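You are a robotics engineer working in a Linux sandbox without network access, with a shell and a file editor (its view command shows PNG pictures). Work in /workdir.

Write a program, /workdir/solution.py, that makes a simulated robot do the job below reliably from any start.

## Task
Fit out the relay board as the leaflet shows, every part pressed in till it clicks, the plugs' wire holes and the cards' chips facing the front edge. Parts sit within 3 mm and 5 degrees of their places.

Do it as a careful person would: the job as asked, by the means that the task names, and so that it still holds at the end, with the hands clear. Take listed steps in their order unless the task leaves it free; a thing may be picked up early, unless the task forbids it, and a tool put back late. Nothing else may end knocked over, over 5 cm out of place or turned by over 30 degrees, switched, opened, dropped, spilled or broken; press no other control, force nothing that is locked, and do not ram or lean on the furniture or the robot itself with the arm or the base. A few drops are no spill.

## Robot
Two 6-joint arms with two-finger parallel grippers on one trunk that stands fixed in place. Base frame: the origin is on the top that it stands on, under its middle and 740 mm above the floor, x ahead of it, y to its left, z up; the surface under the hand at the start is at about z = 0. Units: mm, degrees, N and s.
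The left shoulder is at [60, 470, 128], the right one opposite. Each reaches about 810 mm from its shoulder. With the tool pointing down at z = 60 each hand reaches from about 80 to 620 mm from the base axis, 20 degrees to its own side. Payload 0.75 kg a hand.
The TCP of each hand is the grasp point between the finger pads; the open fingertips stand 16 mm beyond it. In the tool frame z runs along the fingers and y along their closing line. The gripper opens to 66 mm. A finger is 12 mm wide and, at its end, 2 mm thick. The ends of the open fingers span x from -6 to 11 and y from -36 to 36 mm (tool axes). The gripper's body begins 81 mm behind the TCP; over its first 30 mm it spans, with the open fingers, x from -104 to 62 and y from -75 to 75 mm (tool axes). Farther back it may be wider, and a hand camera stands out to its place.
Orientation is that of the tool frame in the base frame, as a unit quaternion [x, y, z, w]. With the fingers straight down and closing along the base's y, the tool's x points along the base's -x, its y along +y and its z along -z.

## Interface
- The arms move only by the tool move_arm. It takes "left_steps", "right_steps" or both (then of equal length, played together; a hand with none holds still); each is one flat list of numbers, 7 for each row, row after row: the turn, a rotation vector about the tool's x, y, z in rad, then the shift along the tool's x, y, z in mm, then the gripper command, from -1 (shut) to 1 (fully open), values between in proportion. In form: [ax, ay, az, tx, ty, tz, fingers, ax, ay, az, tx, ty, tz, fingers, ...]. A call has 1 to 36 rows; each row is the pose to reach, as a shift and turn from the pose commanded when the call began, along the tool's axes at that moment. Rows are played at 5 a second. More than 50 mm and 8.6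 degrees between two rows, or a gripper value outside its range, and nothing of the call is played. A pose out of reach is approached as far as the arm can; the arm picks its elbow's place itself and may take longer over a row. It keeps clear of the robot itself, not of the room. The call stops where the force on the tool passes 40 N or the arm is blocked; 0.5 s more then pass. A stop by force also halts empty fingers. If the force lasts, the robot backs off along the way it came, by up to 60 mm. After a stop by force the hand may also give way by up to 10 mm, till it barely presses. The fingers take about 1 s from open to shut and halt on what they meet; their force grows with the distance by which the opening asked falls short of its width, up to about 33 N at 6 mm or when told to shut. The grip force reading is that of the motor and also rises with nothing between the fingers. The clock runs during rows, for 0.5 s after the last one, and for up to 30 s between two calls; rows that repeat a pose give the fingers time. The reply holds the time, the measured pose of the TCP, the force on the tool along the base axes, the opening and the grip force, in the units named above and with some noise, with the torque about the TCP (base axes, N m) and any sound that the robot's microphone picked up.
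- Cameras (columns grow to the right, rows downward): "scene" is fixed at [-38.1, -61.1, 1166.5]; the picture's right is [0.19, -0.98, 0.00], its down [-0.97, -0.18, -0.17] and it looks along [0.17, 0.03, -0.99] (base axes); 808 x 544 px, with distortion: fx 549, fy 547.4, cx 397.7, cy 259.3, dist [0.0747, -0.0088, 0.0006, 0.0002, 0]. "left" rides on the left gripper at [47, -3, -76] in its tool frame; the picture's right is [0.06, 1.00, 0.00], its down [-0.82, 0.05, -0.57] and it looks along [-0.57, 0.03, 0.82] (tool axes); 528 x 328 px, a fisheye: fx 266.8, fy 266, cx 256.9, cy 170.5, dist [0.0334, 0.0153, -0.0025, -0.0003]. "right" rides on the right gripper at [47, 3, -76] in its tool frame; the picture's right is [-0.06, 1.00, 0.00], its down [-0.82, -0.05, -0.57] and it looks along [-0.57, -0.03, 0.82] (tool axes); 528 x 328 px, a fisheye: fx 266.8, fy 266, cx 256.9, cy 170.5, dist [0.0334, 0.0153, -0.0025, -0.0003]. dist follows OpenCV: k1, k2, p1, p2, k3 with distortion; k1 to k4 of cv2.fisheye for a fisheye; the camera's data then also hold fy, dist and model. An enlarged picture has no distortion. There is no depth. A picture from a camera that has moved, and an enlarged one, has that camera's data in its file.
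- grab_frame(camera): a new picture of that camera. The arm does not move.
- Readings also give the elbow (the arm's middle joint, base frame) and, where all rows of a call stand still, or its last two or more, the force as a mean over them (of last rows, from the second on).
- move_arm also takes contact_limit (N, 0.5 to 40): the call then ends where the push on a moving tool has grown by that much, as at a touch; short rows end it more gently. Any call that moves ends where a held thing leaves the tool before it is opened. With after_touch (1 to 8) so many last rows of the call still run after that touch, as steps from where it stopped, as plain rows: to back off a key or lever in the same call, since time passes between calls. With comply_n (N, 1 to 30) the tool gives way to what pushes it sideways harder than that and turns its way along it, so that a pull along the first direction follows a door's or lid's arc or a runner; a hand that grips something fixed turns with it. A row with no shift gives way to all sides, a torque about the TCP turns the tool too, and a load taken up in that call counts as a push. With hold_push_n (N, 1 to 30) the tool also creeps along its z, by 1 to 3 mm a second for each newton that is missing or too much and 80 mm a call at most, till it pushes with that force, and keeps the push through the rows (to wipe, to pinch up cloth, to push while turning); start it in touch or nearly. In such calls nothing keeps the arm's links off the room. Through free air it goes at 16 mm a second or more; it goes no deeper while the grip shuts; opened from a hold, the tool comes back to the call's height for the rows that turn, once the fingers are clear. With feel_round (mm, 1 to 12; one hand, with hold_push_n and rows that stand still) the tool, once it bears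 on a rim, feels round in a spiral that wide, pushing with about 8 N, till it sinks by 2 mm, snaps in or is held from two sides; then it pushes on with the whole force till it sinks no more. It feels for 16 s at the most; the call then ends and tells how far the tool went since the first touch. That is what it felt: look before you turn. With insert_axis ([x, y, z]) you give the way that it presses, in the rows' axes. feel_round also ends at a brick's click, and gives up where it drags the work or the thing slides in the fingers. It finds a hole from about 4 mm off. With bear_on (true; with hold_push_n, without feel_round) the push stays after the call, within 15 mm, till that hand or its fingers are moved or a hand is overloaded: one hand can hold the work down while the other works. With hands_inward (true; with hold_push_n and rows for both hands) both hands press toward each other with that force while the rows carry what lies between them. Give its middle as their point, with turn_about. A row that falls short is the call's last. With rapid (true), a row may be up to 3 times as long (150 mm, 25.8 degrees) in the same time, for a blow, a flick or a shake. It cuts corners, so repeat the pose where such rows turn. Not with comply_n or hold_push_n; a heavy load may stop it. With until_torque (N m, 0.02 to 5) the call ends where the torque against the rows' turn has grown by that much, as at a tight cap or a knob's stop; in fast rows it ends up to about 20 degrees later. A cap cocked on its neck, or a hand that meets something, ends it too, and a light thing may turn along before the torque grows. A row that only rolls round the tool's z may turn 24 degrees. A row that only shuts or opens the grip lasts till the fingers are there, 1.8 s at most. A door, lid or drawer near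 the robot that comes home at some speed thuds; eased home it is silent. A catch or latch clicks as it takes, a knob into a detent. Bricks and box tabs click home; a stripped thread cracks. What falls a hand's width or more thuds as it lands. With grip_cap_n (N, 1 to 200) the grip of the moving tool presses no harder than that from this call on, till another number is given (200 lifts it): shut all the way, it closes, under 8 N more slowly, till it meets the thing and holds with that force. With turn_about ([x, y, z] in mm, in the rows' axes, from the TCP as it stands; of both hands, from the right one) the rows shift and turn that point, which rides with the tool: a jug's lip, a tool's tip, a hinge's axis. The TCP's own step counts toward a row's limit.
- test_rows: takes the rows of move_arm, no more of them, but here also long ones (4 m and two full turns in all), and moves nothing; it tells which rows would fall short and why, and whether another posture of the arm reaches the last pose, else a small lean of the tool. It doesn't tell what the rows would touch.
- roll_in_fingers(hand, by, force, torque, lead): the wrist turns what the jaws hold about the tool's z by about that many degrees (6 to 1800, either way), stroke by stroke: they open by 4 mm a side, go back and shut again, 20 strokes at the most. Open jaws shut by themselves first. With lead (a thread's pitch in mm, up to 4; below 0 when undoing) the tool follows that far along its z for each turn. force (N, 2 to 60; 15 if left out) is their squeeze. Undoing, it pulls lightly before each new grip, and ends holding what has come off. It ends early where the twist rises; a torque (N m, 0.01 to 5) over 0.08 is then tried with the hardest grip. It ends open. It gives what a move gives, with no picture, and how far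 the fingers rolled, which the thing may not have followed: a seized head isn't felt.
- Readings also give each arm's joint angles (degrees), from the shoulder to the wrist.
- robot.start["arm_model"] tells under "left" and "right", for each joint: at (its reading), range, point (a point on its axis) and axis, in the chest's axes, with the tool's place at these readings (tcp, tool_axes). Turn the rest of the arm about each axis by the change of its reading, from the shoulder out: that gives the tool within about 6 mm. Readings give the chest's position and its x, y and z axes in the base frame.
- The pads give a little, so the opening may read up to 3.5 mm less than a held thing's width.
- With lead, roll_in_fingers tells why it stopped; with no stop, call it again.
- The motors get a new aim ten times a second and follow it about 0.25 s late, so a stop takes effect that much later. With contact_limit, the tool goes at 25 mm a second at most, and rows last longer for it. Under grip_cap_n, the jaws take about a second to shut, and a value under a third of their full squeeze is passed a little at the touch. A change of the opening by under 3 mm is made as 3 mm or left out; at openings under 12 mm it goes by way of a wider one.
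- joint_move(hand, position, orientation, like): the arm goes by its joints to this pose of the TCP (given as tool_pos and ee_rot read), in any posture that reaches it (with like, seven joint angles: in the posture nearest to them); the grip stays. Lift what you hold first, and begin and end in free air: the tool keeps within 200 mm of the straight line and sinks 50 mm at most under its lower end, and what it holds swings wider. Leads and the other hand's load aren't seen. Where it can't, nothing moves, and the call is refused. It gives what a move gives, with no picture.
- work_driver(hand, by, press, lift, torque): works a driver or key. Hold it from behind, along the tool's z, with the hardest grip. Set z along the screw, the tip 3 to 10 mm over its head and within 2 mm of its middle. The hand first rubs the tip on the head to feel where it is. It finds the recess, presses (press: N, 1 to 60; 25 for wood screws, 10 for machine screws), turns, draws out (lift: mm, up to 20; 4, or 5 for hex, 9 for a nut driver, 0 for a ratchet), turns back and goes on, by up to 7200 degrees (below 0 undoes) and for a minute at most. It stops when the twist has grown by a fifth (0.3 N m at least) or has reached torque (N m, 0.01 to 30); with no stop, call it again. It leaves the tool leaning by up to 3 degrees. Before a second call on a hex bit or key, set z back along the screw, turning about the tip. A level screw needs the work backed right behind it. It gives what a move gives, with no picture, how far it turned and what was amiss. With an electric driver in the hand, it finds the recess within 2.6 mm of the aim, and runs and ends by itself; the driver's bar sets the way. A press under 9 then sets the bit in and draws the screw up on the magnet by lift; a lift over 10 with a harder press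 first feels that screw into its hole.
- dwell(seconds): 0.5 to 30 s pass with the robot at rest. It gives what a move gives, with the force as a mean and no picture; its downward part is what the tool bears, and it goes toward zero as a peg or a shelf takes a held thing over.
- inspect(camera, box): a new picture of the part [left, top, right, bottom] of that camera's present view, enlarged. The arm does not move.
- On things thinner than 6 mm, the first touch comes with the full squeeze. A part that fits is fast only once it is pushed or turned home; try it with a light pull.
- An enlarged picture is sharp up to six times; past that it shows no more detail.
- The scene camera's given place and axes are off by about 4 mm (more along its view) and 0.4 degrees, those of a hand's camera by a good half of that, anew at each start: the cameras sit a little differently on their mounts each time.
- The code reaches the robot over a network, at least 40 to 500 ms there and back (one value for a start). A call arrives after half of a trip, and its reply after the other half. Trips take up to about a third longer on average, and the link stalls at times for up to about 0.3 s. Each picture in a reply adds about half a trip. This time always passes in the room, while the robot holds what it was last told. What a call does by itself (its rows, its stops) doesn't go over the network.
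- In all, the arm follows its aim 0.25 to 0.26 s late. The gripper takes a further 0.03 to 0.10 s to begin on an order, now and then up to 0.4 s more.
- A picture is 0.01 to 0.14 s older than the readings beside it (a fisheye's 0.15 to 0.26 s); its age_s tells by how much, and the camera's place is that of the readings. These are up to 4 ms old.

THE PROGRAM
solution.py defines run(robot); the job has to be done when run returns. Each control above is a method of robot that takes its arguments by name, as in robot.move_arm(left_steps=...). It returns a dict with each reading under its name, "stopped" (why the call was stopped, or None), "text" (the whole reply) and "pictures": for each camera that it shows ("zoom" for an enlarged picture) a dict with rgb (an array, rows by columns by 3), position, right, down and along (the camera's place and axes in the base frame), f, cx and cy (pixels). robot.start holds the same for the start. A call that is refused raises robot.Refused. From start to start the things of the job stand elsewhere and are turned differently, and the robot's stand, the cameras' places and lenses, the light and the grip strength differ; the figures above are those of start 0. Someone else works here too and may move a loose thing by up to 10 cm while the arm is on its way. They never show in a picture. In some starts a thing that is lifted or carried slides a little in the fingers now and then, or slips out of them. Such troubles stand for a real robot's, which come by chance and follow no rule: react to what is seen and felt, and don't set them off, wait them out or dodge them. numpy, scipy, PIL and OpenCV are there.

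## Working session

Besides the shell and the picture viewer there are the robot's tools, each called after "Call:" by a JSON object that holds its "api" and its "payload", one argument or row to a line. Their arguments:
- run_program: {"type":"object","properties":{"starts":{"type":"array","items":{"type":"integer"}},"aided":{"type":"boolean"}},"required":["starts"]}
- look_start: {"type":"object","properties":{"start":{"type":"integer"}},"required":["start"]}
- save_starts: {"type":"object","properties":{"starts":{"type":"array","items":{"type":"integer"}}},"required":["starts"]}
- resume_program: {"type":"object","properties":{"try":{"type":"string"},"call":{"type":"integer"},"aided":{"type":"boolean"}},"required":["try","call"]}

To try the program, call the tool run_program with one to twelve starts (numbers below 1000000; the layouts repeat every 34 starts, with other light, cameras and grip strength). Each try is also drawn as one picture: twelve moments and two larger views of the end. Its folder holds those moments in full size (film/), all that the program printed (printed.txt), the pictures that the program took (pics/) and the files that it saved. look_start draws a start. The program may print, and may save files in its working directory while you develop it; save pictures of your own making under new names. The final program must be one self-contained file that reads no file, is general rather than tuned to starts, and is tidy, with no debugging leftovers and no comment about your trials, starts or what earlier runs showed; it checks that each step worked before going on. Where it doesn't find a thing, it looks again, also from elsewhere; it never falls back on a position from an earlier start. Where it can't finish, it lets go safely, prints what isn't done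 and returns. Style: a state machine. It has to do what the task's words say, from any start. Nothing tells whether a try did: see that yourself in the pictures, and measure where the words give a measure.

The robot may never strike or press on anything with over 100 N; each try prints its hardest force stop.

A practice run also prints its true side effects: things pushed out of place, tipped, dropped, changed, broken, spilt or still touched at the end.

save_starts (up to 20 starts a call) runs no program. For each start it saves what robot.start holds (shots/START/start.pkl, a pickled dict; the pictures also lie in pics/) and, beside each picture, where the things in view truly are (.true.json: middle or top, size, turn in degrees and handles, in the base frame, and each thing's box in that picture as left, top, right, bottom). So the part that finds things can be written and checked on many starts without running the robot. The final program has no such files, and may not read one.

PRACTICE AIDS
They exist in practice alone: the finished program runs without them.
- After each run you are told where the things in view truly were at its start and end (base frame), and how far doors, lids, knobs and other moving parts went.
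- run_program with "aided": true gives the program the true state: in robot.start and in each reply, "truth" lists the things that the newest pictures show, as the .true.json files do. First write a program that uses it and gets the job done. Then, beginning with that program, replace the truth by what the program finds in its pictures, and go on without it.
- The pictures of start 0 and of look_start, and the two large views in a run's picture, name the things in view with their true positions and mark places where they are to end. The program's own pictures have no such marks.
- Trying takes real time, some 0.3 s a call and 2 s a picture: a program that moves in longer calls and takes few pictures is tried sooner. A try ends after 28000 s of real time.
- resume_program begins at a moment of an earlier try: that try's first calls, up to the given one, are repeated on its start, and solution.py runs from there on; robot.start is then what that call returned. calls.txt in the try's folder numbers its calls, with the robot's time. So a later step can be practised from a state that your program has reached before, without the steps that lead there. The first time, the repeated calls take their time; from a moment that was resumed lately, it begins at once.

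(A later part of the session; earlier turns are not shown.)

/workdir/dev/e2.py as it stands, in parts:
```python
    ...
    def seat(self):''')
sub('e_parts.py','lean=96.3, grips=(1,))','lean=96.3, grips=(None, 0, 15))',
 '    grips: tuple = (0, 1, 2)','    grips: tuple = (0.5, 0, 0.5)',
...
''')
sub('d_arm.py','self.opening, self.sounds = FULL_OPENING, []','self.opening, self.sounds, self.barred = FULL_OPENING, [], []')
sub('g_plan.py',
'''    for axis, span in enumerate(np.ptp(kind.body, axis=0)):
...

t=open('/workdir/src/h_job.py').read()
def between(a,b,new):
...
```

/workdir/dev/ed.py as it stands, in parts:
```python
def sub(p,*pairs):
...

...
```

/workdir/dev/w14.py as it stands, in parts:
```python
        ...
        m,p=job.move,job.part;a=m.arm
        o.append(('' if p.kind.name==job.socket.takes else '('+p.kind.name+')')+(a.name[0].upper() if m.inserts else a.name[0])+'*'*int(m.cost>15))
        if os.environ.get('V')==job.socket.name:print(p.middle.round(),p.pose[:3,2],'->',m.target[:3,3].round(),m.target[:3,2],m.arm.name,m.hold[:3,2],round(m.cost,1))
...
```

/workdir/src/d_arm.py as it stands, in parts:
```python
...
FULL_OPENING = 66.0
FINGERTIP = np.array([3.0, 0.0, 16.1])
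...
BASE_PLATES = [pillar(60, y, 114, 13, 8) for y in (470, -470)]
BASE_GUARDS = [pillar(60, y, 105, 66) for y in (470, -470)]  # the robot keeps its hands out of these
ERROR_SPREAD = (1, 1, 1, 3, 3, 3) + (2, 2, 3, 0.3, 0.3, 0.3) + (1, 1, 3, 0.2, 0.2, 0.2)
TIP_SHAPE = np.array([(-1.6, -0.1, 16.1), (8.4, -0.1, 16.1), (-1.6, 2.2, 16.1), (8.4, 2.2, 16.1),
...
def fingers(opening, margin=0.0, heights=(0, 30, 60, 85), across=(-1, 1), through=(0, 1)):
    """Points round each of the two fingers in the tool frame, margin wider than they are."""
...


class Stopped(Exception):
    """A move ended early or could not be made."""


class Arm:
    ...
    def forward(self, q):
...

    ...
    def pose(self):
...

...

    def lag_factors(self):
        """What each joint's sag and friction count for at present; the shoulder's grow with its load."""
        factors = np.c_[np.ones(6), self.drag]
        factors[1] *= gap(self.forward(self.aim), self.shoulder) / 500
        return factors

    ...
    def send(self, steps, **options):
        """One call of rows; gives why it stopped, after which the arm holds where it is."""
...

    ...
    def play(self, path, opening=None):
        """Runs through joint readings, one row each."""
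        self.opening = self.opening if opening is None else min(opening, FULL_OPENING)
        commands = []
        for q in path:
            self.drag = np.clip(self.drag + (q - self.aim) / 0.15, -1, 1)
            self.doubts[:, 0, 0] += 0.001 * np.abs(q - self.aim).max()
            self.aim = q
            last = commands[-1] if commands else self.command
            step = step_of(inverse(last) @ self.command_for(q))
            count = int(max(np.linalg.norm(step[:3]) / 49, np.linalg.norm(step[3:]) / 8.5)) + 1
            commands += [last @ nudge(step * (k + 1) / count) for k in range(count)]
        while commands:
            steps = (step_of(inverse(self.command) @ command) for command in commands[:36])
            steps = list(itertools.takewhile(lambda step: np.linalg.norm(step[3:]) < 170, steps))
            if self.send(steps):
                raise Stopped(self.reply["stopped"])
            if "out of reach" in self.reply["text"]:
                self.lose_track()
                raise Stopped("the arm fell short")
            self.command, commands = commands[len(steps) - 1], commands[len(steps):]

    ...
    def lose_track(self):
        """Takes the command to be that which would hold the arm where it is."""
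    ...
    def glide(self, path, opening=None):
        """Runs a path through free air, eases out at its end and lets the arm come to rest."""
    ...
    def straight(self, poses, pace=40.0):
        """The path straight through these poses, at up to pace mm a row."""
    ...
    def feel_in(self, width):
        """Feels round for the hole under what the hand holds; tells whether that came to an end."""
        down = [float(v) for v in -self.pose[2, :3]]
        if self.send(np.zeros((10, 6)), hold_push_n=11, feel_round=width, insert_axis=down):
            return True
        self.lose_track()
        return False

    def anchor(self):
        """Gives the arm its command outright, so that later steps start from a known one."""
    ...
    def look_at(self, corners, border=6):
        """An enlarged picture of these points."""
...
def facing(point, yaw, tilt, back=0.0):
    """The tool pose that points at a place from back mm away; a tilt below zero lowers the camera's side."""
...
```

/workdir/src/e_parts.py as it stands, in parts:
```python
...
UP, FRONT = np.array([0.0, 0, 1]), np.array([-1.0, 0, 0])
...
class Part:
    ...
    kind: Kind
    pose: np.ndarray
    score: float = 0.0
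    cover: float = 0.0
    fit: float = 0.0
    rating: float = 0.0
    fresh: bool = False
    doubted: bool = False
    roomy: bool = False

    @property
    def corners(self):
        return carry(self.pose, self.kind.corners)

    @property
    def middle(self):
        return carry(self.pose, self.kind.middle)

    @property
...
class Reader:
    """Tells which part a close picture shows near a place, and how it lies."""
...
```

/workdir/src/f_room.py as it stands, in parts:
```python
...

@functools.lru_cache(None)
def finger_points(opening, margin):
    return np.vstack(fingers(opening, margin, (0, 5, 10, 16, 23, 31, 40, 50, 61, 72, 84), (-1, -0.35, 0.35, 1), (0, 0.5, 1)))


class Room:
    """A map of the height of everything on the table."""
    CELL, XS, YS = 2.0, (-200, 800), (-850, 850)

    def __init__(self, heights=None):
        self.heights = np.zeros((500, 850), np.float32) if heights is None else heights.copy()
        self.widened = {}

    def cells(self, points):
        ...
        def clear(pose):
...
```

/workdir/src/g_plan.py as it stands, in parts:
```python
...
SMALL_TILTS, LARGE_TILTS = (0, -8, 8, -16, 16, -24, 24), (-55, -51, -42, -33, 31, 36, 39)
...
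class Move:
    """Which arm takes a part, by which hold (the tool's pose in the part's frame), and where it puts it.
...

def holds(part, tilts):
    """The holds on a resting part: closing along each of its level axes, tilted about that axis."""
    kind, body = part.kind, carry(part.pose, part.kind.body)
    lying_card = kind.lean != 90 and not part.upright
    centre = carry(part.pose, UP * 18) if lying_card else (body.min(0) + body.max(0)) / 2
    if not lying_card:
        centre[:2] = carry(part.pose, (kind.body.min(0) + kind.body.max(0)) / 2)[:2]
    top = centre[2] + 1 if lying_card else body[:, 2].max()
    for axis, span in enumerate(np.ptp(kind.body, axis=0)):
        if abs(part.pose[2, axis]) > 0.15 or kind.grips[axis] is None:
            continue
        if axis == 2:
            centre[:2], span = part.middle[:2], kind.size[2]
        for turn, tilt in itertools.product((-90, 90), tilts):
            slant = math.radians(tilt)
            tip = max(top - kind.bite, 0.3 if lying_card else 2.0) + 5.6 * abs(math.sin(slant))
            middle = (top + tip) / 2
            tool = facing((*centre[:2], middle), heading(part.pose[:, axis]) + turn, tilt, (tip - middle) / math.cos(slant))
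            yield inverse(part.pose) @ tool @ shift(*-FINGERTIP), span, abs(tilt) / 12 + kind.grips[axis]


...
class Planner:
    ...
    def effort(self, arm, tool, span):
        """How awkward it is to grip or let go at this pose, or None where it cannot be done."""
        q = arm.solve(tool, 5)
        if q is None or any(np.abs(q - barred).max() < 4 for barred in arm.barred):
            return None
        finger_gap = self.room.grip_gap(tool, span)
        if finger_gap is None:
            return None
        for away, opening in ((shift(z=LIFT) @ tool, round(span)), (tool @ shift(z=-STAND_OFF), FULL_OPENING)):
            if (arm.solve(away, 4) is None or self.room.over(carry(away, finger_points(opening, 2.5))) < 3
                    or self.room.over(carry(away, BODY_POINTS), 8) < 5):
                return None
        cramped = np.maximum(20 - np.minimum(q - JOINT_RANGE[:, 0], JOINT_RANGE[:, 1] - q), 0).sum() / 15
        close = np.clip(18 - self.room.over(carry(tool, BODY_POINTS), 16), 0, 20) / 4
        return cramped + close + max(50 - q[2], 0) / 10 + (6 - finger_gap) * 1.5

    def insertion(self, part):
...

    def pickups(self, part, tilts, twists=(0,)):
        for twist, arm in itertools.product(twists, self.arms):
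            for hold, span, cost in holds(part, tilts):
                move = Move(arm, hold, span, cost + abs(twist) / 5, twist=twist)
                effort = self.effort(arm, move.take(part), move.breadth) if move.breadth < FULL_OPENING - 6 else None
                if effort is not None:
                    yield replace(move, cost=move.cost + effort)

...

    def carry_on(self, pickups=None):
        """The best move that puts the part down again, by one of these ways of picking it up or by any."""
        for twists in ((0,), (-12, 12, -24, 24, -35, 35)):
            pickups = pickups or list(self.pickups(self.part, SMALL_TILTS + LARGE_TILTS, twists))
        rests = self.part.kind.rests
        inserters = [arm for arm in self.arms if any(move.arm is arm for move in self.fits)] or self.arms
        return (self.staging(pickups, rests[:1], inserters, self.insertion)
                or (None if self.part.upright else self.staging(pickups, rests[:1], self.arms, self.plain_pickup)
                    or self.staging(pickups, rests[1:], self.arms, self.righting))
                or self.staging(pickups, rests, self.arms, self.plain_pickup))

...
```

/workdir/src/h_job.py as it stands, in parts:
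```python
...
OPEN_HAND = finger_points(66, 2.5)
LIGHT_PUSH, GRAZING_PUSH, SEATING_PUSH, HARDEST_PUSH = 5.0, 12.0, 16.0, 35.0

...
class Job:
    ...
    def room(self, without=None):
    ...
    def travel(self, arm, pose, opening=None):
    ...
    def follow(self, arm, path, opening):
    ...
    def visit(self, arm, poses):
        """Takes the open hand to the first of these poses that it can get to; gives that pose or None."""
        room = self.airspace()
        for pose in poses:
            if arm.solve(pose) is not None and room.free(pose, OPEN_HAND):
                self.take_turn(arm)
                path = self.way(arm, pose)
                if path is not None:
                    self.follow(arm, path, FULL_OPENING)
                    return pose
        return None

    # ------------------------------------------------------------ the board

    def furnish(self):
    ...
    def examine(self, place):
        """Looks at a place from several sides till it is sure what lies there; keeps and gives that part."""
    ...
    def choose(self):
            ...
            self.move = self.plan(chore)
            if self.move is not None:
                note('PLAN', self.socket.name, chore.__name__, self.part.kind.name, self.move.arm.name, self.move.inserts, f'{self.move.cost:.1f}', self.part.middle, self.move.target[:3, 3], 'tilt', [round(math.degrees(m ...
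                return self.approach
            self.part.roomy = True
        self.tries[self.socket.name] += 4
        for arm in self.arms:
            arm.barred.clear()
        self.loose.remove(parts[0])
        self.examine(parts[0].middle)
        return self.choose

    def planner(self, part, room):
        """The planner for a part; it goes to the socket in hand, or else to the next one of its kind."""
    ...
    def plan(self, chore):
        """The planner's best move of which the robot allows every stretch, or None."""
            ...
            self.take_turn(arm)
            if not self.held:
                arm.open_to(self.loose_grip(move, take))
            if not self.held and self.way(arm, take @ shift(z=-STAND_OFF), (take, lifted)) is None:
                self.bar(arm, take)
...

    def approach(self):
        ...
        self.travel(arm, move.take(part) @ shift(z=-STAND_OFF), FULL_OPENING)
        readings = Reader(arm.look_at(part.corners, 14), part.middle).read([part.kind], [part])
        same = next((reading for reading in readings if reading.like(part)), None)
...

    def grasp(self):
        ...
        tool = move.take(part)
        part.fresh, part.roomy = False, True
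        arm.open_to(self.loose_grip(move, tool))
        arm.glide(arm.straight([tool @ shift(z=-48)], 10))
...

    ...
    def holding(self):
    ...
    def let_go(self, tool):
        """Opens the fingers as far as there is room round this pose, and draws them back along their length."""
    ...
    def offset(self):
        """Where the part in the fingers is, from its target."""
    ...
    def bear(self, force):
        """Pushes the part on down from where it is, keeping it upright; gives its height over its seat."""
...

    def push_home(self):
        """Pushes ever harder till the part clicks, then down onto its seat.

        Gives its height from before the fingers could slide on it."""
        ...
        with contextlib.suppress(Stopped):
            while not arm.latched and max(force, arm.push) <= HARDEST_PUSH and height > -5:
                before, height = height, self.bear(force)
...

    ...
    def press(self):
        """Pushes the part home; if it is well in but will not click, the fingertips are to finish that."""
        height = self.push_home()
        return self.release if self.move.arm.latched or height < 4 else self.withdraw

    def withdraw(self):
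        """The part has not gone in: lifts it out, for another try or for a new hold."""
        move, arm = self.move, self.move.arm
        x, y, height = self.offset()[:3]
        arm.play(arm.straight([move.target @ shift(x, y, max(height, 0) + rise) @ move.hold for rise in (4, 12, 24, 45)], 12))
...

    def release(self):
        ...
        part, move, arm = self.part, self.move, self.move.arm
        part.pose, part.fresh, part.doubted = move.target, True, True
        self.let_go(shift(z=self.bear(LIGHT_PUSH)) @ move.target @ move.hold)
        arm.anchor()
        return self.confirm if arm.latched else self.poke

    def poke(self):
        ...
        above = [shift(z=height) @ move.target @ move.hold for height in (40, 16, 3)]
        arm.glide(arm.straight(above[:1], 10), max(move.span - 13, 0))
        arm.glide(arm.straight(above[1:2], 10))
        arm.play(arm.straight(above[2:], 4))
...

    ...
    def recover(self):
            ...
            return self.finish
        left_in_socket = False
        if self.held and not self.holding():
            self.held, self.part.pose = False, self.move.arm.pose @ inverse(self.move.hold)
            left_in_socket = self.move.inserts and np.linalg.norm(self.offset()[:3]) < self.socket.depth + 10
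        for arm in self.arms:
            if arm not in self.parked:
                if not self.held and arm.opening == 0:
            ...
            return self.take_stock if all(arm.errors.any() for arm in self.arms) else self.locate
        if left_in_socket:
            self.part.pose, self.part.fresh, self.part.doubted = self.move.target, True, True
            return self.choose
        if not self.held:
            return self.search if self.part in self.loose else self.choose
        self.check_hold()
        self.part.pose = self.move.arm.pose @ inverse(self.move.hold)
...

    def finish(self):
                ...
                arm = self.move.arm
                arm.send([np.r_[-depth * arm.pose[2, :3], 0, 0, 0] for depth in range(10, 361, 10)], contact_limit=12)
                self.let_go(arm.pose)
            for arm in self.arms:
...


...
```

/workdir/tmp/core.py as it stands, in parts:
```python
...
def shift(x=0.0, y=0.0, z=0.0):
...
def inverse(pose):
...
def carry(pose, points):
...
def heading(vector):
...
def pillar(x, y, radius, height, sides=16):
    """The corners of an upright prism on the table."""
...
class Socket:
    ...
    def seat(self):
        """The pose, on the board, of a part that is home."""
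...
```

View /workdir/tmp/a.png

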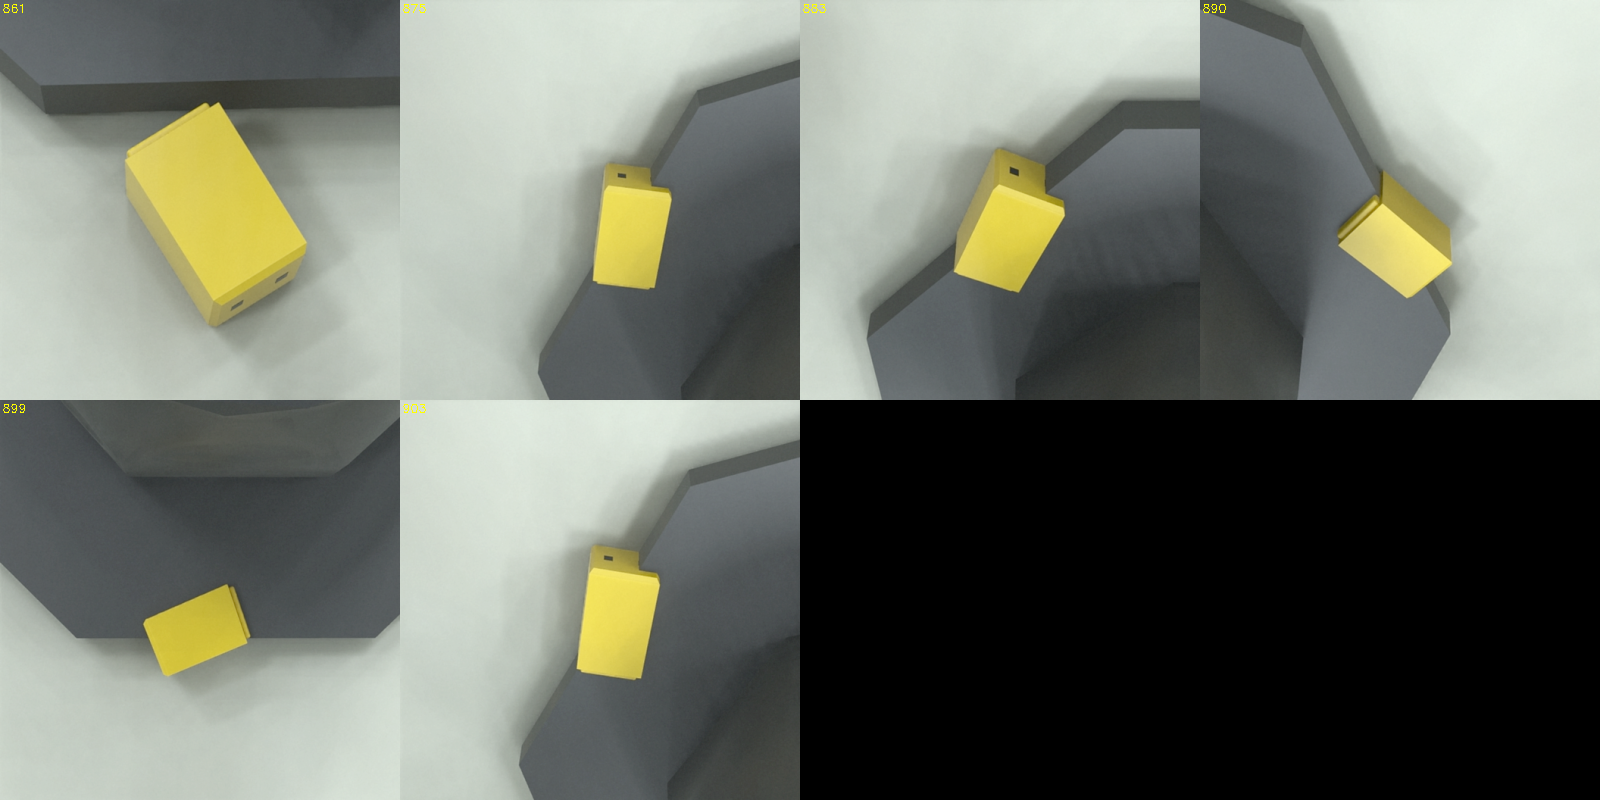

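```bash
cd /workdir/dev; ./lg.sh 021_start172 | grep -E "found|pre " | awk -F'[][ ]' '$2>250' | grep -E "found" | head -3 | cut -c1-150; cat > e1.py <<'E'
from ed import *
sub('d_arm.py','''class Stopped(Exception):
    """A move ended early or could not be made."""
''','''@functools.lru_cache(None)
def finger_points(opening, margin):
    heights = (0, 5, 10, 16, 23, 31, 40, 50, 61, 72, 84)
    return np.vstack(fingers(opening, margin, heights, (-1, -0.35, 0.35, 1), (0, 0.5, 1)))


class Stopped(Exception):
    """A move ended early or could not be made."""


class FellShort(Stopped):
    """The robot went only part of the way, to keep clear of itself."""
''',
'''raise Stopped("the arm fell short")''','''raise FellShort("the arm fell short")''',
'''    def lag_factors(self):''','''    def intrusion(self, q, opening):
        """How deep the fingers would stand in the space round the arm's base that the robot keeps them out of."""
        points = carry(self.forward(q), finger_points(round(opening), 0.5))
        x, y, z = (points[points[:, 2] < 72] - self.shoulder[:3, 3] * [1, 1, 0]).T
        return (105 + 0.12 * z - np.hypot(x, y)).max(initial=0)

    def lag_factors(self):''',
'''        """Feels round for the hole under what the hand holds; tells whether that came to an end."""
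        down = [float(v) for v in -self.pose[2, :3]]
        if self.send(np.zeros((10, 6)), hold_push_n=11, feel_round=width, insert_axis=down):
            return True
        self.lose_track()
        return False
''','''        """Feels round for the hole under what the hand holds; tells whether it came to bear on something."""
        down = -self.pose[2, :3]
        if self.send(np.zeros((10, 6)), hold_push_n=11, feel_round=width, insert_axis=down.tolist()):
            return True
        return self.touch_down(12, 3)

    def touch_down(self, depth, force):
        """Goes down by up to this depth till it meets something; tells whether it did."""
        steps = np.outer(np.linspace(0, depth, 7 + depth // 15)[1:], np.r_[-self.pose[2, :3], 0, 0, 0])
        stopped = self.send(steps, contact_limit=force)
        self.lose_track()
        return bool(stopped)
''',
'''BASE_GUARDS = [pillar(60, y, 105, 66) for y in (470, -470)]  # the robot keeps its hands out of these
''','''BASE_GUARDS = [pillar(60, y, 104, 66) for y in (470, -470)]
''')
sub('f_room.py','''@functools.lru_cache(None)
def finger_points(opening, margin):
    return np.vstack(fingers(opening, margin, (0, 5, 10, 16, 23, 31, 40, 50, 61, 72, 84), (-1, -0.35, 0.35, 1), (0, 0.5, 1)))


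''','')
sub('e_parts.py','''    roomy: bool = False
''','''    roomy: bool = False
    socketed: bool = False
''')
sub('g_plan.py','''def holds(part, tilts):
    """The holds on a resting part: closing along each of its level axes, tilted about that axis."""''',
'''def holds(part, tilts, slides=(0,)):
    """The holds on a resting part: closing along each of its level axes, tilted about that axis.

    A slide of 1 or -1 takes the part by one end."""''',
'''        for turn, tilt in itertools.product((-90, 90), tilts):
''','''        across = np.cross(part.pose[:3, axis], UP)
        for turn, tilt, slide in itertools.product((-90, 90), tilts, (0,) if lying_card else slides):
            x, y, _ = centre + across * slide * (np.ptp(body @ across) / 2 - 5)
''',
'''            tool = facing((*centre[:2], middle), heading(part.pose[:, axis]) + turn, tilt, (tip - middle) / math.cos(slant))
            yield inverse(part.pose) @ tool @ shift(*-FINGERTIP), span, abs(tilt) / 12 + kind.grips[axis]
''','''            tool = facing((x, y, middle), heading(part.pose[:, axis]) + turn, tilt, (tip - middle) / math.cos(slant))
            cost = abs(tilt) / 12 + 2 * abs(slide) + kind.grips[axis]
            yield inverse(part.pose) @ tool @ shift(*-FINGERTIP), span, cost
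''',
'''        return cramped + close + max(50 - q[2], 0) / 10 + (6 - finger_gap) * 1.5
''','''        stretched = max(50 - q[2], 0) / 10
        return cramped + close + stretched + (6 - finger_gap) * 1.5 + 1.5 * arm.intrusion(q, span + 2 * finger_gap)
''',
'''    def pickups(self, part, tilts, twists=(0,)):
        for twist, arm in itertools.product(twists, self.arms):
            for hold, span, cost in holds(part, tilts):
                move = Move(arm, hold, span, cost + abs(twist) / 5, twist=twist)''',
'''    def pickups(self, part, tilts, slides=(0,), twists=(0,)):
        for twist, arm in itertools.product(twists, self.arms):
            for hold, span, cost in holds(part, tilts, slides):
                move = Move(arm, hold, span, cost + abs(twist) / 3, twist=twist)''',
'''        for twists in ((0,), (-12, 12, -24, 24, -35, 35)):
            pickups = pickups or list(self.pickups(self.part, SMALL_TILTS + LARGE_TILTS, twists))
''','''        pickups = pickups or self.all_pickups()
''',
'''    def carry_on(self, pickups=None):''','''    def all_pickups(self):
        """The ways of picking the part up: by its middle; if those are awkward, by an end; at last askew."""
        found = []
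        for bound, slides, twists in ((0, (0,), (0,)), (7, (-1, 1), (0,)), (14, (0,), (-12, 12, -24, 24, -35, 35))):
            if all(move.cost > bound for move in found):
                found += self.pickups(self.part, SMALL_TILTS + LARGE_TILTS, slides, twists)
        return found

    def carry_on(self, pickups=None):''')
sub('h_job.py','''LIGHT_PUSH, GRAZING_PUSH, SEATING_PUSH, HARDEST_PUSH = 5.0, 12.0, 16.0, 35.0''','''LIGHT_PUSH, GRAZING_PUSH, SEATING_PUSH, FIRM_PUSH, HARDEST_PUSH = 5.0, 12.0, 16.0, 24.0, 35.0''',
'''                if path is not None:
                    self.follow(arm, path, FULL_OPENING)
                    return pose
''','''                if path is not None:
                    try:
                        self.follow(arm, path, FULL_OPENING)
                        return pose
                    except FellShort:
                        arm.anchor()
''',
'''        self.loose.remove(parts[0])
        self.examine(parts[0].middle)
''','''        if not parts[0].socketed:
            self.loose.remove(parts[0])
            self.examine(parts[0].middle)
''',
'''        readings = Reader(arm.look_at(part.corners, 14)''','''        if part.socketed:
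            return self.grasp
        readings = Reader(arm.look_at(part.corners, 14)''',
'''        part.fresh, part.roomy = False, True
''','''        part.fresh, part.socketed, part.roomy = False, False, True
''',
'''    def push_home(self):
        """Pushes ever harder till the part clicks, then down onto its seat.
''','''    def push_home(self, most):
        """Pushes ever harder, up to this force, till the part clicks, then down onto its seat.
''',
'''max(force, arm.push) <= HARDEST_PUSH and''','''force <= most and arm.push <= HARDEST_PUSH and''',
'''        """Pushes the part home; if it is well in but will not click, the fingertips are to finish that."""
        height = self.push_home()
        return self.release if self.move.arm.latched or height < 4 else self.withdraw
''','''        """Pushes the part home. If it will not click it is set in anew, and at last left to the fingertips."""
        again = self.move.misses > 0
        height = self.push_home(HARDEST_PUSH if again else FIRM_PUSH)
        return self.release if self.move.arm.latched or again and height < 4 else self.withdraw
''',
'''        part.pose, part.fresh, part.doubted = move.target, True, True
        self.let_go(shift(z=self.bear(LIGHT_PUSH)) @ move.target @ move.hold)
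''','''        part.pose, part.socketed = move.target, True
        height = self.bear(LIGHT_PUSH + 2)
        if arm.push < -3:
            height = self.bear(GRAZING_PUSH)
        self.let_go(shift(z=height) @ move.target @ move.hold)
''',
'''        move, arm = self.move, self.move.arm
        corner = FINGERTIP''','''        self.move = move = next(iter(self.planner(self.part, self.room(self.part)).fits), self.move)
        arm, corner = move.arm, FINGERTIP''',
'''        arm.glide(arm.straight(above[:1], 10), max(move.span - 13, 0))
''','''        self.travel(arm, above[0], max(move.span - 13, 0))
        arm.sounds.clear()
''',
'''        self.push_home()
        arm.play(arm.straight(above[::-1], 12))
''','''        self.push_home(HARDEST_PUSH)
        arm.play(arm.straight(above[::-1], 12))
        arm.anchor()
''',
'''        left_in_socket = False
        if self.held and not self.holding():
            self.held, self.part.pose = False, self.move.arm.pose @ inverse(self.move.hold)
            left_in_socket = self.move.inserts and np.linalg.norm(self.offset()[:3]) < self.socket.depth + 10
''','''        if self.held and not self.holding():
            self.held = False
            self.part.socketed = self.move.inserts and np.linalg.norm(self.offset()[:3]) < self.socket.depth + 10
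            self.part.pose = self.move.target if self.part.socketed else self.move.arm.pose @ inverse(self.move.hold)
''',
'''        if left_in_socket:
            self.part.pose, self.part.fresh, self.part.doubted = self.move.target, True, True
            return self.choose
        if not self.held:
            return self.search if self.part in self.loose else self.choose
''','''        if not self.held:
            return self.search if self.part in self.loose and not self.part.socketed else self.choose
''',
'''                arm.send([np.r_[-depth * arm.pose[2, :3], 0, 0, 0] for depth in range(10, 361, 10)], contact_limit=12)
''','''                arm.touch_down(360, 12)
''')
E
python e1.py; sed -i "s/+'\*'\*int(m.cost>15))/+'*'*int(m.cost>15)+(f'~{m.twist}' if m.twist else ''))/" w14.py; time (echo 1 2 14 33 24 26 16 17 19 30| xargs -P 2 -n 5 python w14.py | sort -n); V=F4 python w14.py 2
```

```text
[899 1338] found yellow fuse [129.61 391.63 6.55] [0.41 0.91 0. ] 156.07916331072022
[927 1368] found yellow fuse [129.51 391.61 6.55] [0.41 0.91 0. ] 156.01550405940858
[955 1399] found yellow fuse [129.74 391.54 6.55] [0.41 0.91 0. ] 156.03608216492324
1 36s (green fuse)l*~24llL llL R L lL lL lL16 R rR lL lL llL llL8 llL rrR R R  [0, 0]
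2 19s rllL rR24 R8 L L L lL8 R rR rL8 llL lL llL R24 rR8 R rrR  [0, 0]
14 24s llL lL R L L L lL8 rrR R llL llL llL lL rR24 rR8 R R  [0, 0]
16 26s llL lL R L lL lL lL16 r*rR R lL llL llL lL8 rrR16 rrR R R  [0, 0]
17 19s llL R24 L lL L L l*L8 R lL llL lL llL L rrR24 L16 R  [0, 0]
19 34s lL llL L16 L llL llL llL l*lL8 R lL lL lL llL lL rR24 llL R  [0, 0]
24 20s rL8 lL24 R L8 L24 L llR8 R R16 lL llL llR8 lL24 R rR R rR  [0, 0]
26 17s r*R24 lL R L L L llL8 rR R24 lL lL llL llL R16 rR llL R  [0, 0]
30 26s llL R L lL lL llL8 R R llL llL llL lL R16 rrR rrR rR  [0, 0]
33 27s llL R L llL llL lL R R llL llL lL llL rR24 R24 R8 R  [0, 0]
[133. 372.   7.] [-0.97  0.26  0.  ] -> [208. 275.   7.] [0.93 0.37 0.  ] left [ 0.81 -0.    0.59] 8.1
[220. 280.   7.] [0.93 0.37 0.  ] -> [220. 280.   0.] [0. 0. 1.] left [ 0.81 -0.   -0.59] 4.4
[220. 280.  13.] [0. 0. 1.] -> [293. -38.  26.] [0. 0. 1.] left [ 0.  0. -1.] 0.2
2 14s rllL rR24 R8 L L L lL8 R rR rL8 llL lL llL R24 rR8 R rrR  [0, 0]
real	2m6.886s
user	4m5.312s
sys	0m3.757s
```

```bash
cd /workdir; ls; wc -l src/*; cat dev/mk.sh; cat dev/build.py; cat dev/exp.py
```

```text
__pycache__
dev
pics
runs
shots
solution.py
src
start0
tmp
    98 src/a_geometry.py
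   179 src/b_pictures.py
   122 src/c_board.py
   355 src/d_arm.py
   341 src/e_parts.py
   162 src/f_room.py
   172 src/g_plan.py
   609 src/h_job.py
  2038 total
#!/bin/bash
cd /workdir/dev; python build.py rec.py "$@"
import glob,sys,re
def core(upto='z'):
    return '\n\n'.join(open(f).read() for f in sorted(glob.glob('/workdir/src/*.py')) if f.split('/')[-1][0]<=upto)
def final():
    return '\n'.join(l for l in core().split('\n') if not (l.strip().startswith('note(') or l.endswith('# note')))
if __name__=='__main__':
    t=core() if sys.argv[1:] else final()
    for f in sys.argv[1:]: t+='\n\n'+open(f).read()
    compile(t,'s','exec')
    open('/workdir/solution.py','w').write(t)
SUBSETS={}
_finish=Job.finish
def finish(self):
    if not self.held and not self.tries['look']:
        self.tries['look']+=1;_state['tag']='end'
        arm=self.arms[0];P=carry(self.board,(75.5,82,20))
        if self.visit(arm,(facing(P,yaw,-15,130) for yaw in (0,-20,-40,-60))) is not None: arm.look_at(box(40,100,44)+P,0)
    return _finish(self)
Job.finish=finish
```

```bash
cd /workdir; cat src/a_geometry.py src/b_pictures.py src/c_board.py
```

```text
"""Fits out the relay board: heat sinks, converter, relays, cards, fuses and plugs.

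Lengths are in mm and angles in degrees; a pose is a 4x4 matrix in the base frame.
"""
import collections
import contextlib
import functools
import itertools
import math
import re
from dataclasses import dataclass, field, replace

import cv2
import numpy as np
from scipy.spatial.transform import Rotation

cv2.setNumThreads(1)


# ---------------------------------------------------------------- geometry

def shift(x=0.0, y=0.0, z=0.0):
    return np.array([[1.0, 0, 0, x], [0, 1, 0, y], [0, 0, 1, z], [0, 0, 0, 1]])


def turn_x(angle):
    c, s = math.cos(math.radians(angle)), math.sin(math.radians(angle))
    return np.array([[1, 0, 0, 0], [0, c, -s, 0], [0, s, c, 0], [0, 0, 0, 1]])


def turn_y(angle):
    c, s = math.cos(math.radians(angle)), math.sin(math.radians(angle))
    return np.array([[c, 0, s, 0], [0, 1, 0, 0], [-s, 0, c, 0], [0, 0, 0, 1]])


def turn_z(angle):
    c, s = math.cos(math.radians(angle)), math.sin(math.radians(angle))
    return np.array([[c, -s, 0, 0], [s, c, 0, 0], [0, 0, 1, 0], [0, 0, 0, 1]])


def pose_of(position, rotation):
    pose = np.eye(4)
    pose[:3, :3], pose[:3, 3] = rotation, position
    return pose


def nudge(step):
    """The pose for six numbers: a shift and a rotation vector."""
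    return pose_of(step[:3], cv2.Rodrigues(np.radians(np.asarray(step[3:6], float)))[0])


def step_of(pose):
    return np.r_[pose[:3, 3], Rotation.from_matrix(pose[:3, :3]).as_rotvec(degrees=True)]


def inverse(pose):
    back = pose[:3, :3].T
    return pose_of(-back @ pose[:3, 3], back)


def carry(pose, points):
    return np.asarray(points, float) @ pose[:3, :3].T + pose[:3, 3]


def heading(vector):
    return math.degrees(math.atan2(vector[1], vector[0]))


def gap(a, b):
    """The level distance between two poses."""
    return math.hypot(a[0, 3] - b[0, 3], a[1, 3] - b[1, 3])


def box(xs, ys, zs):
    """The corners of a box; a single number stands for that size about zero."""
    spans = [(-s / 2, s / 2) if np.isscalar(s) else s for s in (xs, ys, zs)]
    return np.array(list(itertools.product(*spans)), float)


def pillar(x, y, radius, height, sides=16):
    """The corners of an upright prism on the table."""
    return np.array([(x + radius * math.cos(a), y + radius * math.sin(a), z)
                     for a in (np.arange(sides) + 0.5) * 2 * math.pi / sides for z in (0, height)])


def robust_fit(residuals, spread, noise, start=None, rounds=4):
    """Least squares that discounts outliers; spread is how far from zero each unknown may lie."""
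    spread = np.asarray(spread, float)
    x = np.zeros(len(spread)) if start is None else np.array(start, float)
    for _ in range(rounds):
        r = residuals(x)
        slopes = np.stack([residuals(x + d) - r for d in np.eye(len(x)) * 0.01], 1) / 0.01
        weighted = slopes.T / (noise ** 2 + r ** 2)
        x -= np.linalg.solve(weighted @ slopes + np.diag(spread ** -2), weighted @ r + x / spread ** 2)
    return x


DOWN = turn_y(180)
# ---------------------------------------------------------------- pictures

def tint(rgb):
    """Colour features in which shading counts for little: three of hue, one of brightness."""
    logs = np.log(np.asarray(rgb, np.float32) + 12)
    level = logs.mean(-1, keepdims=True)
    return np.concatenate([logs - level, 0.35 * level], -1)


def given_pose(picture):
    u, _, v = np.linalg.svd(np.array([picture["right"], picture["down"], picture["along"]], float).T)
    return pose_of(picture["position"], u @ v)


@dataclass
class Solid:
    """A convex body of one colour."""
    corners: np.ndarray
    colour: tuple


@dataclass
class Edges:
    """Points of a model, the pixels where they were found and the directions that count."""
    points: np.ndarray
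    pixels: np.ndarray
    normals: np.ndarray
    sought: int

    def misses(self, view, pose):
        return ((view.project(carry(pose, self.points)) - self.pixels) * self.normals).sum(1)


class View:
    """A picture and the pose of its camera."""

    def __init__(self, picture, pose, blinds=()):
        self.rgb = np.ascontiguousarray(picture["rgb"], np.uint8)
        self.pose = pose
        self.focal = np.array([picture["f"], picture.get("fy", picture["f"])], float)
        self.centre = np.array([picture["cx"], picture["cy"]], float)
        self.bend = picture.get("dist")
        self.fisheye = picture.get("model") == "fisheye"
        self.blind = np.zeros(self.rgb.shape[:2], np.uint8)
        for corners in blinds:
            self.paint(self.blind, corners, 1)

    def project(self, points):
        local = (points - self.pose[:3, 3]) @ self.pose[:3, :3]
        flat = local[..., :2] / np.maximum(local[..., 2:], 1.0)
        if self.bend is not None:
            radius = np.linalg.norm(flat, axis=-1, keepdims=True) + 1e-9
            r = np.arctan(radius) if self.fisheye else radius
            scale = 1 + self.bend[0] * r ** 2 + self.bend[1] * r ** 4
            if self.fisheye:
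                scale += self.bend[2] * r ** 6 + self.bend[3] * r ** 8
            flat = flat * r / radius * np.maximum(scale, 0.9)
        return flat * self.focal + self.centre

    def scale(self, point):
        """How many pixels a millimetre takes at this point."""
        return self.focal[0] / carry(inverse(self.pose), point)[2]

    def on_level(self, pixels, z):
        """Where the rays of an undistorted picture meet the height z."""
        flat = (np.asarray(pixels, float) - self.centre) / self.focal
        rays = np.concatenate([flat, np.ones_like(flat[..., :1])], -1) @ self.pose[:3, :3].T
        return self.pose[:3, 3] + rays * (z - self.pose[2, 3]) / np.minimum(rays[..., 2:], -0.05)

    def paint(self, canvas, corners, value):
        outline = cv2.convexHull(np.clip(self.project(corners) * 8, -3e4, 3e4).astype(np.int32))
        cv2.fillConvexPoly(canvas, outline, value, shift=3)

    def shows(self, points, border=4):
        """Which of the points lie in the picture and clear of the hand."""
        u, v = np.moveaxis(np.rint(self.project(points)).astype(int), -1, 0)
        height, width = self.blind.shape
        inside = (u >= border) & (u < width - border) & (v >= border) & (v < height - border)
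        return inside & (self.blind[v.clip(0, height - 1), u.clip(0, width - 1)] == 0)

    def resample(self, points):
        pixels = self.project(points).astype(np.float32)
        return cv2.remap(self.rgb, pixels, None, cv2.INTER_LINEAR, borderMode=cv2.BORDER_REPLICATE)

    def owners(self, solids, pose):
        """For each pixel the index of the solid in front, or -1."""
        canvas = np.full(self.blind.shape, -1, np.int16)
        eye = carry(inverse(pose), self.pose[:3, 3])
        away = [np.linalg.norm(eye - eye.clip(s.corners.min(0), s.corners.max(0))) for s in solids]
        for index in np.argsort(away)[::-1]:
            self.paint(canvas, carry(pose, solids[index].corners), int(index))
        return canvas

    def outline(self, solids, pose, spacing):
        """Points along the visible outlines of solids, with outward normals and colours."""
        points, normals, indices = [], [], []
        for index, solid in enumerate(solids):
            pixels = self.project(carry(pose, solid.corners))
            ring = cv2.convexHull(pixels.astype(np.float32), returnPoints=False).ravel()
            for a, b in zip(ring, np.roll(ring, -1)):
                along = pixels[b] - pixels[a]
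                count = min(int(np.linalg.norm(along) / spacing), 60)
                if count:
                    share = (np.arange(count)[:, None] + 1) / (count + 1)
                    points += list(solid.corners[a] + share * (solid.corners[b] - solid.corners[a]))
                    normals += [np.array([along[1], -along[0]]) / np.linalg.norm(along)] * count
                    indices += [index] * count
        points, normals, indices = np.reshape(points, (-1, 3)), np.reshape(normals, (-1, 2)), np.array(indices, int)
        seen = self.shows(carry(pose, points), 6)
        points, normals, indices = points[seen], normals[seen], indices[seen]
        pixels, owners = self.project(carry(pose, points)), self.owners(solids, pose)
        inner, outer = (owners[tuple(np.rint(pixels + k * normals).astype(int).T[::-1])] for k in (-2, 3))
        colours = np.array([solid.colour for solid in solids] + [(-1, -1, -1)])
        clear = (inner == indices) & (colours[outer] != colours[indices]).any(1)
        return points[clear], normals[clear], colours[indices[clear]]

    def across(self, pixels, normals, offsets):
        """The colours along short lines through pixels."""
        lines = pixels[:, None] + offsets[:, None] * normals[:, None]
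        sideways = (normals[:, ::-1] * [1, -1])[:, None]
        return np.mean([cv2.remap(self.rgb, (lines + k * sideways).astype(np.float32), None, cv2.INTER_LINEAR,
                                  borderMode=cv2.BORDER_REPLICATE) for k in (-2, -1, 0, 1, 2)], 0)

    def seek(self, points, normals, pose, reach, colours=None):
        """Looks up to reach pixels across a model's lines for where its colour ends, or for any change."""
        if not len(points):
            return Edges(points, normals, normals, 0)
        pixels = self.project(carry(pose, points))
        offsets = np.arange(-reach - 3, reach + 4)
        profile = self.across(pixels, normals, offsets)
        if colours is None:
            level = np.log(profile.mean(2) + 12)
            rise = np.minimum(np.abs(level[:, 4:] - level[:, :-4])[:, 1:-1], 1.0) ** 0.5 / 5
        else:
            unlike = np.linalg.norm(tint(profile) - tint(colours)[:, None], axis=2)
            rise = (unlike[:, 4:] - unlike[:, :-4])[:, 1:-1] / (1 + (unlike[:, 1:-5] / 0.45) ** 2)
        best = (rise * (1 - 0.3 * (offsets[3:-3] / reach) ** 2)).argmax(1)
        rows = np.arange(len(best))
        near = best[:, None] + np.arange(6)
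        change = (np.diff(profile, axis=1)[rows[:, None], near] ** 2).sum(2) + 1e-6
        found = (change * (offsets[near] + 0.5)).sum(1) / change.sum(1)
        good = rise[rows, best] > 0.04
        return Edges(points[good], (pixels + found[:, None] * normals)[good], normals[good], len(points))

    def find_edges(self, solids, pose, reach, only=None):
        points, normals, colours = self.outline(solids, pose, 6)
        wanted = slice(None) if only is None else (colours[:, None] == np.array(only)).all(2).any(1)
        return self.seek(points[wanted], normals[wanted], pose, reach, colours[wanted])

    def along(self, creases, pose):
        """Points a millimetre apart on the creases in sight, their normals, and which crease each is on."""
        eye = carry(inverse(pose), self.pose[:3, 3])
        points, ahead, indices = [np.zeros((0, 3))], [np.zeros((0, 3))], []
        for index, (a, b, normal) in enumerate(creases):
            if (eye - a) @ normal > 0.2 * np.linalg.norm(eye - a):
                count = max(int(np.linalg.norm(b - a)) - 1, 1)
                points.append(a + (np.arange(count)[:, None] + 1) / (count + 1) * (b - a))
                ahead.append(points[-1] + (b - a) / 100)
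                indices += [index] * count
        points, ahead = np.vstack(points), np.vstack(ahead)
        course = self.project(carry(pose, ahead)) - self.project(carry(pose, points))
        normals = course[:, ::-1] * [1, -1] / np.linalg.norm(course, axis=1, keepdims=True)
        seen = self.shows(carry(pose, points), 6)
        return points[seen], normals[seen], np.array(indices, int)[seen]


def fit_edges(view, find, move, spread, reaches):
    """Moves a model till its edges lie on the picture's; gives the pose and the share of them that fit."""
    x = np.zeros(len(spread))
    for reach in reaches:
        edges = find(move(x), reach)
        x = robust_fit(lambda x: edges.misses(view, move(x)), spread, 0.2 * reach, x, 3)
    return move(x), (np.abs(edges.misses(view, move(x))) < 1.5).sum() / max(edges.sought, 1)


def level_grid(xs, ys, z, cell):
    """Points of a level plane, x along the rows and y along the columns."""
    x, y = np.meshgrid(np.arange(*xs, cell), np.arange(*ys, cell), indexing="ij")
    return np.dstack([x, y, np.full(x.shape, z)]).astype(np.float32)
# ---------------------------------------------------------------- the board
# Its frame lies in the middle of its top face, x toward the rear edge and y to the left.

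BOARD_TOP = 24.0
HOLDER = (box(222, 336, (-BOARD_TOP, -17)), box(202, 326, (-BOARD_TOP, 4)),
          box(211, (146, 164), (-BOARD_TOP, 4)), box(211, (-164, -146), (-BOARD_TOP, 4)))
BENCH_BOUNDS = (box((425, 600), 1800, (0, 900)), box(1000, (770, 1000), (0, 900)), box(1000, (-1000, -770), (0, 900)))
BIN = box((182, 440), (421, 600), (0, 98))
WORK_AREA = (360, 635)
COLUMNS = (115.0, 60.0, 5.0, -50.0)

ORANGE, BLUE, PINK, RED = (195, 95, 35), (45, 85, 190), (215, 115, 160), (190, 45, 40)
YELLOW, GREEN, MINT = (205, 175, 35), (45, 150, 70), (75, 165, 105)
BLACK, GREY, SILVER, CREAM = (20, 20, 20), (62, 62, 64), (140, 142, 140), (190, 188, 165)
LACQUER, TABLE = (42, 88, 52), (145, 143, 128)


@dataclass
class Socket:
    """A place on the board, what it takes, and the outer size of its housing."""
    name: str
    takes: str
    x: float
    y: float
    size: tuple
    colour: tuple
    floor: float = 1.5

    @property
    def depth(self):
        return self.size[2] - self.floor

    def seat(self):
        """The pose, on the board, of a part that is home."""
        return shift(self.x, self.y, self.floor)

    def housing(self):
        depth, width, height = self.size
        return Solid(box(depth, width, (0, height)) + [self.x, self.y, 0], self.colour)


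SOCKETS = (
    Socket("Q1", "heat sink", 76.0, 111.0, (4.5, 16.0, 24.0), BLACK, 0.5),
    Socket("Q2", "heat sink", 76.0, 51.0, (4.5, 16.0, 24.0), BLACK, 0.5),
    Socket("DC-DC", "converter", 76.0, -26.0, (30.9, 56.5, 8.5), BLACK),
    Socket("K2", "orange relay", 25.0, COLUMNS[1], (27.2, 33.7, 10.0), GREY),
    Socket("K3", "orange relay", 25.0, COLUMNS[2], (27.2, 33.7, 10.0), GREY),
    Socket("K1", "blue relay", 25.0, COLUMNS[0], (27.2, 33.7, 10.0), GREY),
    Socket("K4", "blue relay", 25.0, COLUMNS[3], (27.2, 33.7, 10.0), GREY),
    Socket("CONTROL", "control card", 56.0, -109.0, (17.7, 47.7, 10.0), CREAM),
    Socket("NETWORK", "network card", -19.0, -109.0, (17.7, 37.7, 10.0), CREAM),
    Socket("F1", "pink fuse", -25.0, COLUMNS[0], (18.7, 21.7, 11.0), BLACK),
    Socket("F2", "green fuse", -25.0, COLUMNS[1], (18.7, 21.7, 11.0), BLACK),
    Socket("F3", "red fuse", -25.0, COLUMNS[2], (18.7, 21.7, 11.0), BLACK),
    Socket("F4", "yellow fuse", -25.0, COLUMNS[3], (18.7, 21.7, 11.0), BLACK),
    Socket("X1", "three-way plug", -75.0, COLUMNS[0], (17.7, 28.6, 10.0), MINT),
    Socket("X2", "five-way plug", -75.0, COLUMNS[1], (17.7, 43.8, 10.0), MINT),
    Socket("X3", "two-way plug", -75.0, COLUMNS[2], (17.7, 20.95, 10.0), MINT),
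    Socket("X4", "four-way plug", -75.0, COLUMNS[3], (17.7, 36.2, 10.0), MINT),
)
MARKS = [Solid(box(5.25, 12.3, (0, 0)) + [x, y + 8.0, 0], colour)
         for x, colours in ((6.5, (BLUE, ORANGE, ORANGE, BLUE)), (-39.5, (PINK, GREEN, RED, YELLOW)))
         for y, colour in zip(COLUMNS, colours)]
LANDMARKS = [socket.housing() for socket in SOCKETS] + MARKS
BRIGHT = [solid.colour for solid in LANDMARKS if max(solid.colour) > 100]


def find_board(view):
    """A first guess of the board's pose from one picture, and how well it matches."""
    cell = 3.0
    grid = level_grid((0, 620), (-450, 450), BOARD_TOP + 4, cell)
    seen = tint(cv2.GaussianBlur(view.resample(grid), (0, 0), 0.8))
    seen[~view.shows(grid)] = tint(TABLE)
    plate = [Solid(box(200, 296, (0, 0)), LACQUER)]
    best = (None, -1.0)
    for yaw in range(-30, 31, 3):
        model = np.full((100, 124, 3), TABLE, np.uint8)
        for solid in plate + LANDMARKS:
            corners = carry(turn_z(yaw), solid.corners)[:, 1::-1] / cell + [62, 50]
            cv2.fillConvexPoly(model, cv2.convexHull((corners * 8).astype(np.int32)), solid.colour, shift=3)
        scores = cv2.matchTemplate(seen, tint(cv2.GaussianBlur(model, (0, 0), 1.0)), cv2.TM_CCOEFF_NORMED)
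        _, score, _, (column, row) = cv2.minMaxLoc(scores)
        if score > best[1]:
            best = (shift(*grid[row + 50, column + 62, :2], BOARD_TOP) @ turn_z(yaw), score)
    return best


def match_landmarks(view, board, reach):
    """Finds each socket and colour mark up to reach pixels from where it should be."""
    colours = np.array([solid.colour for solid in LANDMARKS] + [LACQUER], np.uint8)
    model = tint(cv2.GaussianBlur(colours[view.owners(LANDMARKS, board)], (0, 0), 1.5))
    seen = tint(cv2.copyMakeBorder(cv2.GaussianBlur(view.rgb, (0, 0), 1.5), *[reach] * 4, cv2.BORDER_REPLICATE))
    points, pixels = [], []
    for solid in LANDMARKS:
        corners = carry(board, solid.corners)
        if view.shows(corners, 9).all():
            outline = view.project(corners)
            (u0, v0), (u1, v1) = outline.min(0).astype(int) - 7, outline.max(0).astype(int) + 8
            window = seen[v0:v1 + 2 * reach, u0:u1 + 2 * reach]
            _, score, _, at = cv2.minMaxLoc(cv2.matchTemplate(window, model[v0:v1, u0:u1], cv2.TM_CCOEFF_NORMED))
            if score > 0.4:
                points += [solid.corners.mean(0)] * 2
                pixels += [view.project(corners.mean(0)) + at - reach] * 2
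    normals = np.tile(np.eye(2), (len(points) // 2, 1))
    return Edges(np.reshape(points, (-1, 3)), np.reshape(pixels, (-1, 2)), normals, len(points))


def measure_board(view, guess):
    """The edges of the landmarks in a picture of the bare board, or None where they do not fit."""
    board = guess
    for reach in (36, 14):
        found = match_landmarks(view, board, reach)
        if found.sought < 10:
            return None
        board = board @ nudge(robust_fit(lambda x: found.misses(view, board @ nudge(x)),
                                         (15, 15, 10, 3, 3, 3), reach / 8, rounds=6))
    board, _ = fit_edges(view, lambda pose, reach: view.find_edges(LANDMARKS, pose, reach),
                         lambda x: board @ nudge(x), (5, 5, 5, 3, 3, 3), (6, 3))
    edges = view.find_edges(LANDMARKS, board, 3, only=BRIGHT)
    board = board @ nudge(robust_fit(lambda x: edges.misses(view, board @ nudge(x)), (5, 5, 5, 3, 3, 3), 0.4))
    fitting = (np.abs(edges.misses(view, board)) < 0.8).sum()
    return edges if fitting > max(40, 0.6 * edges.sought) else None
```

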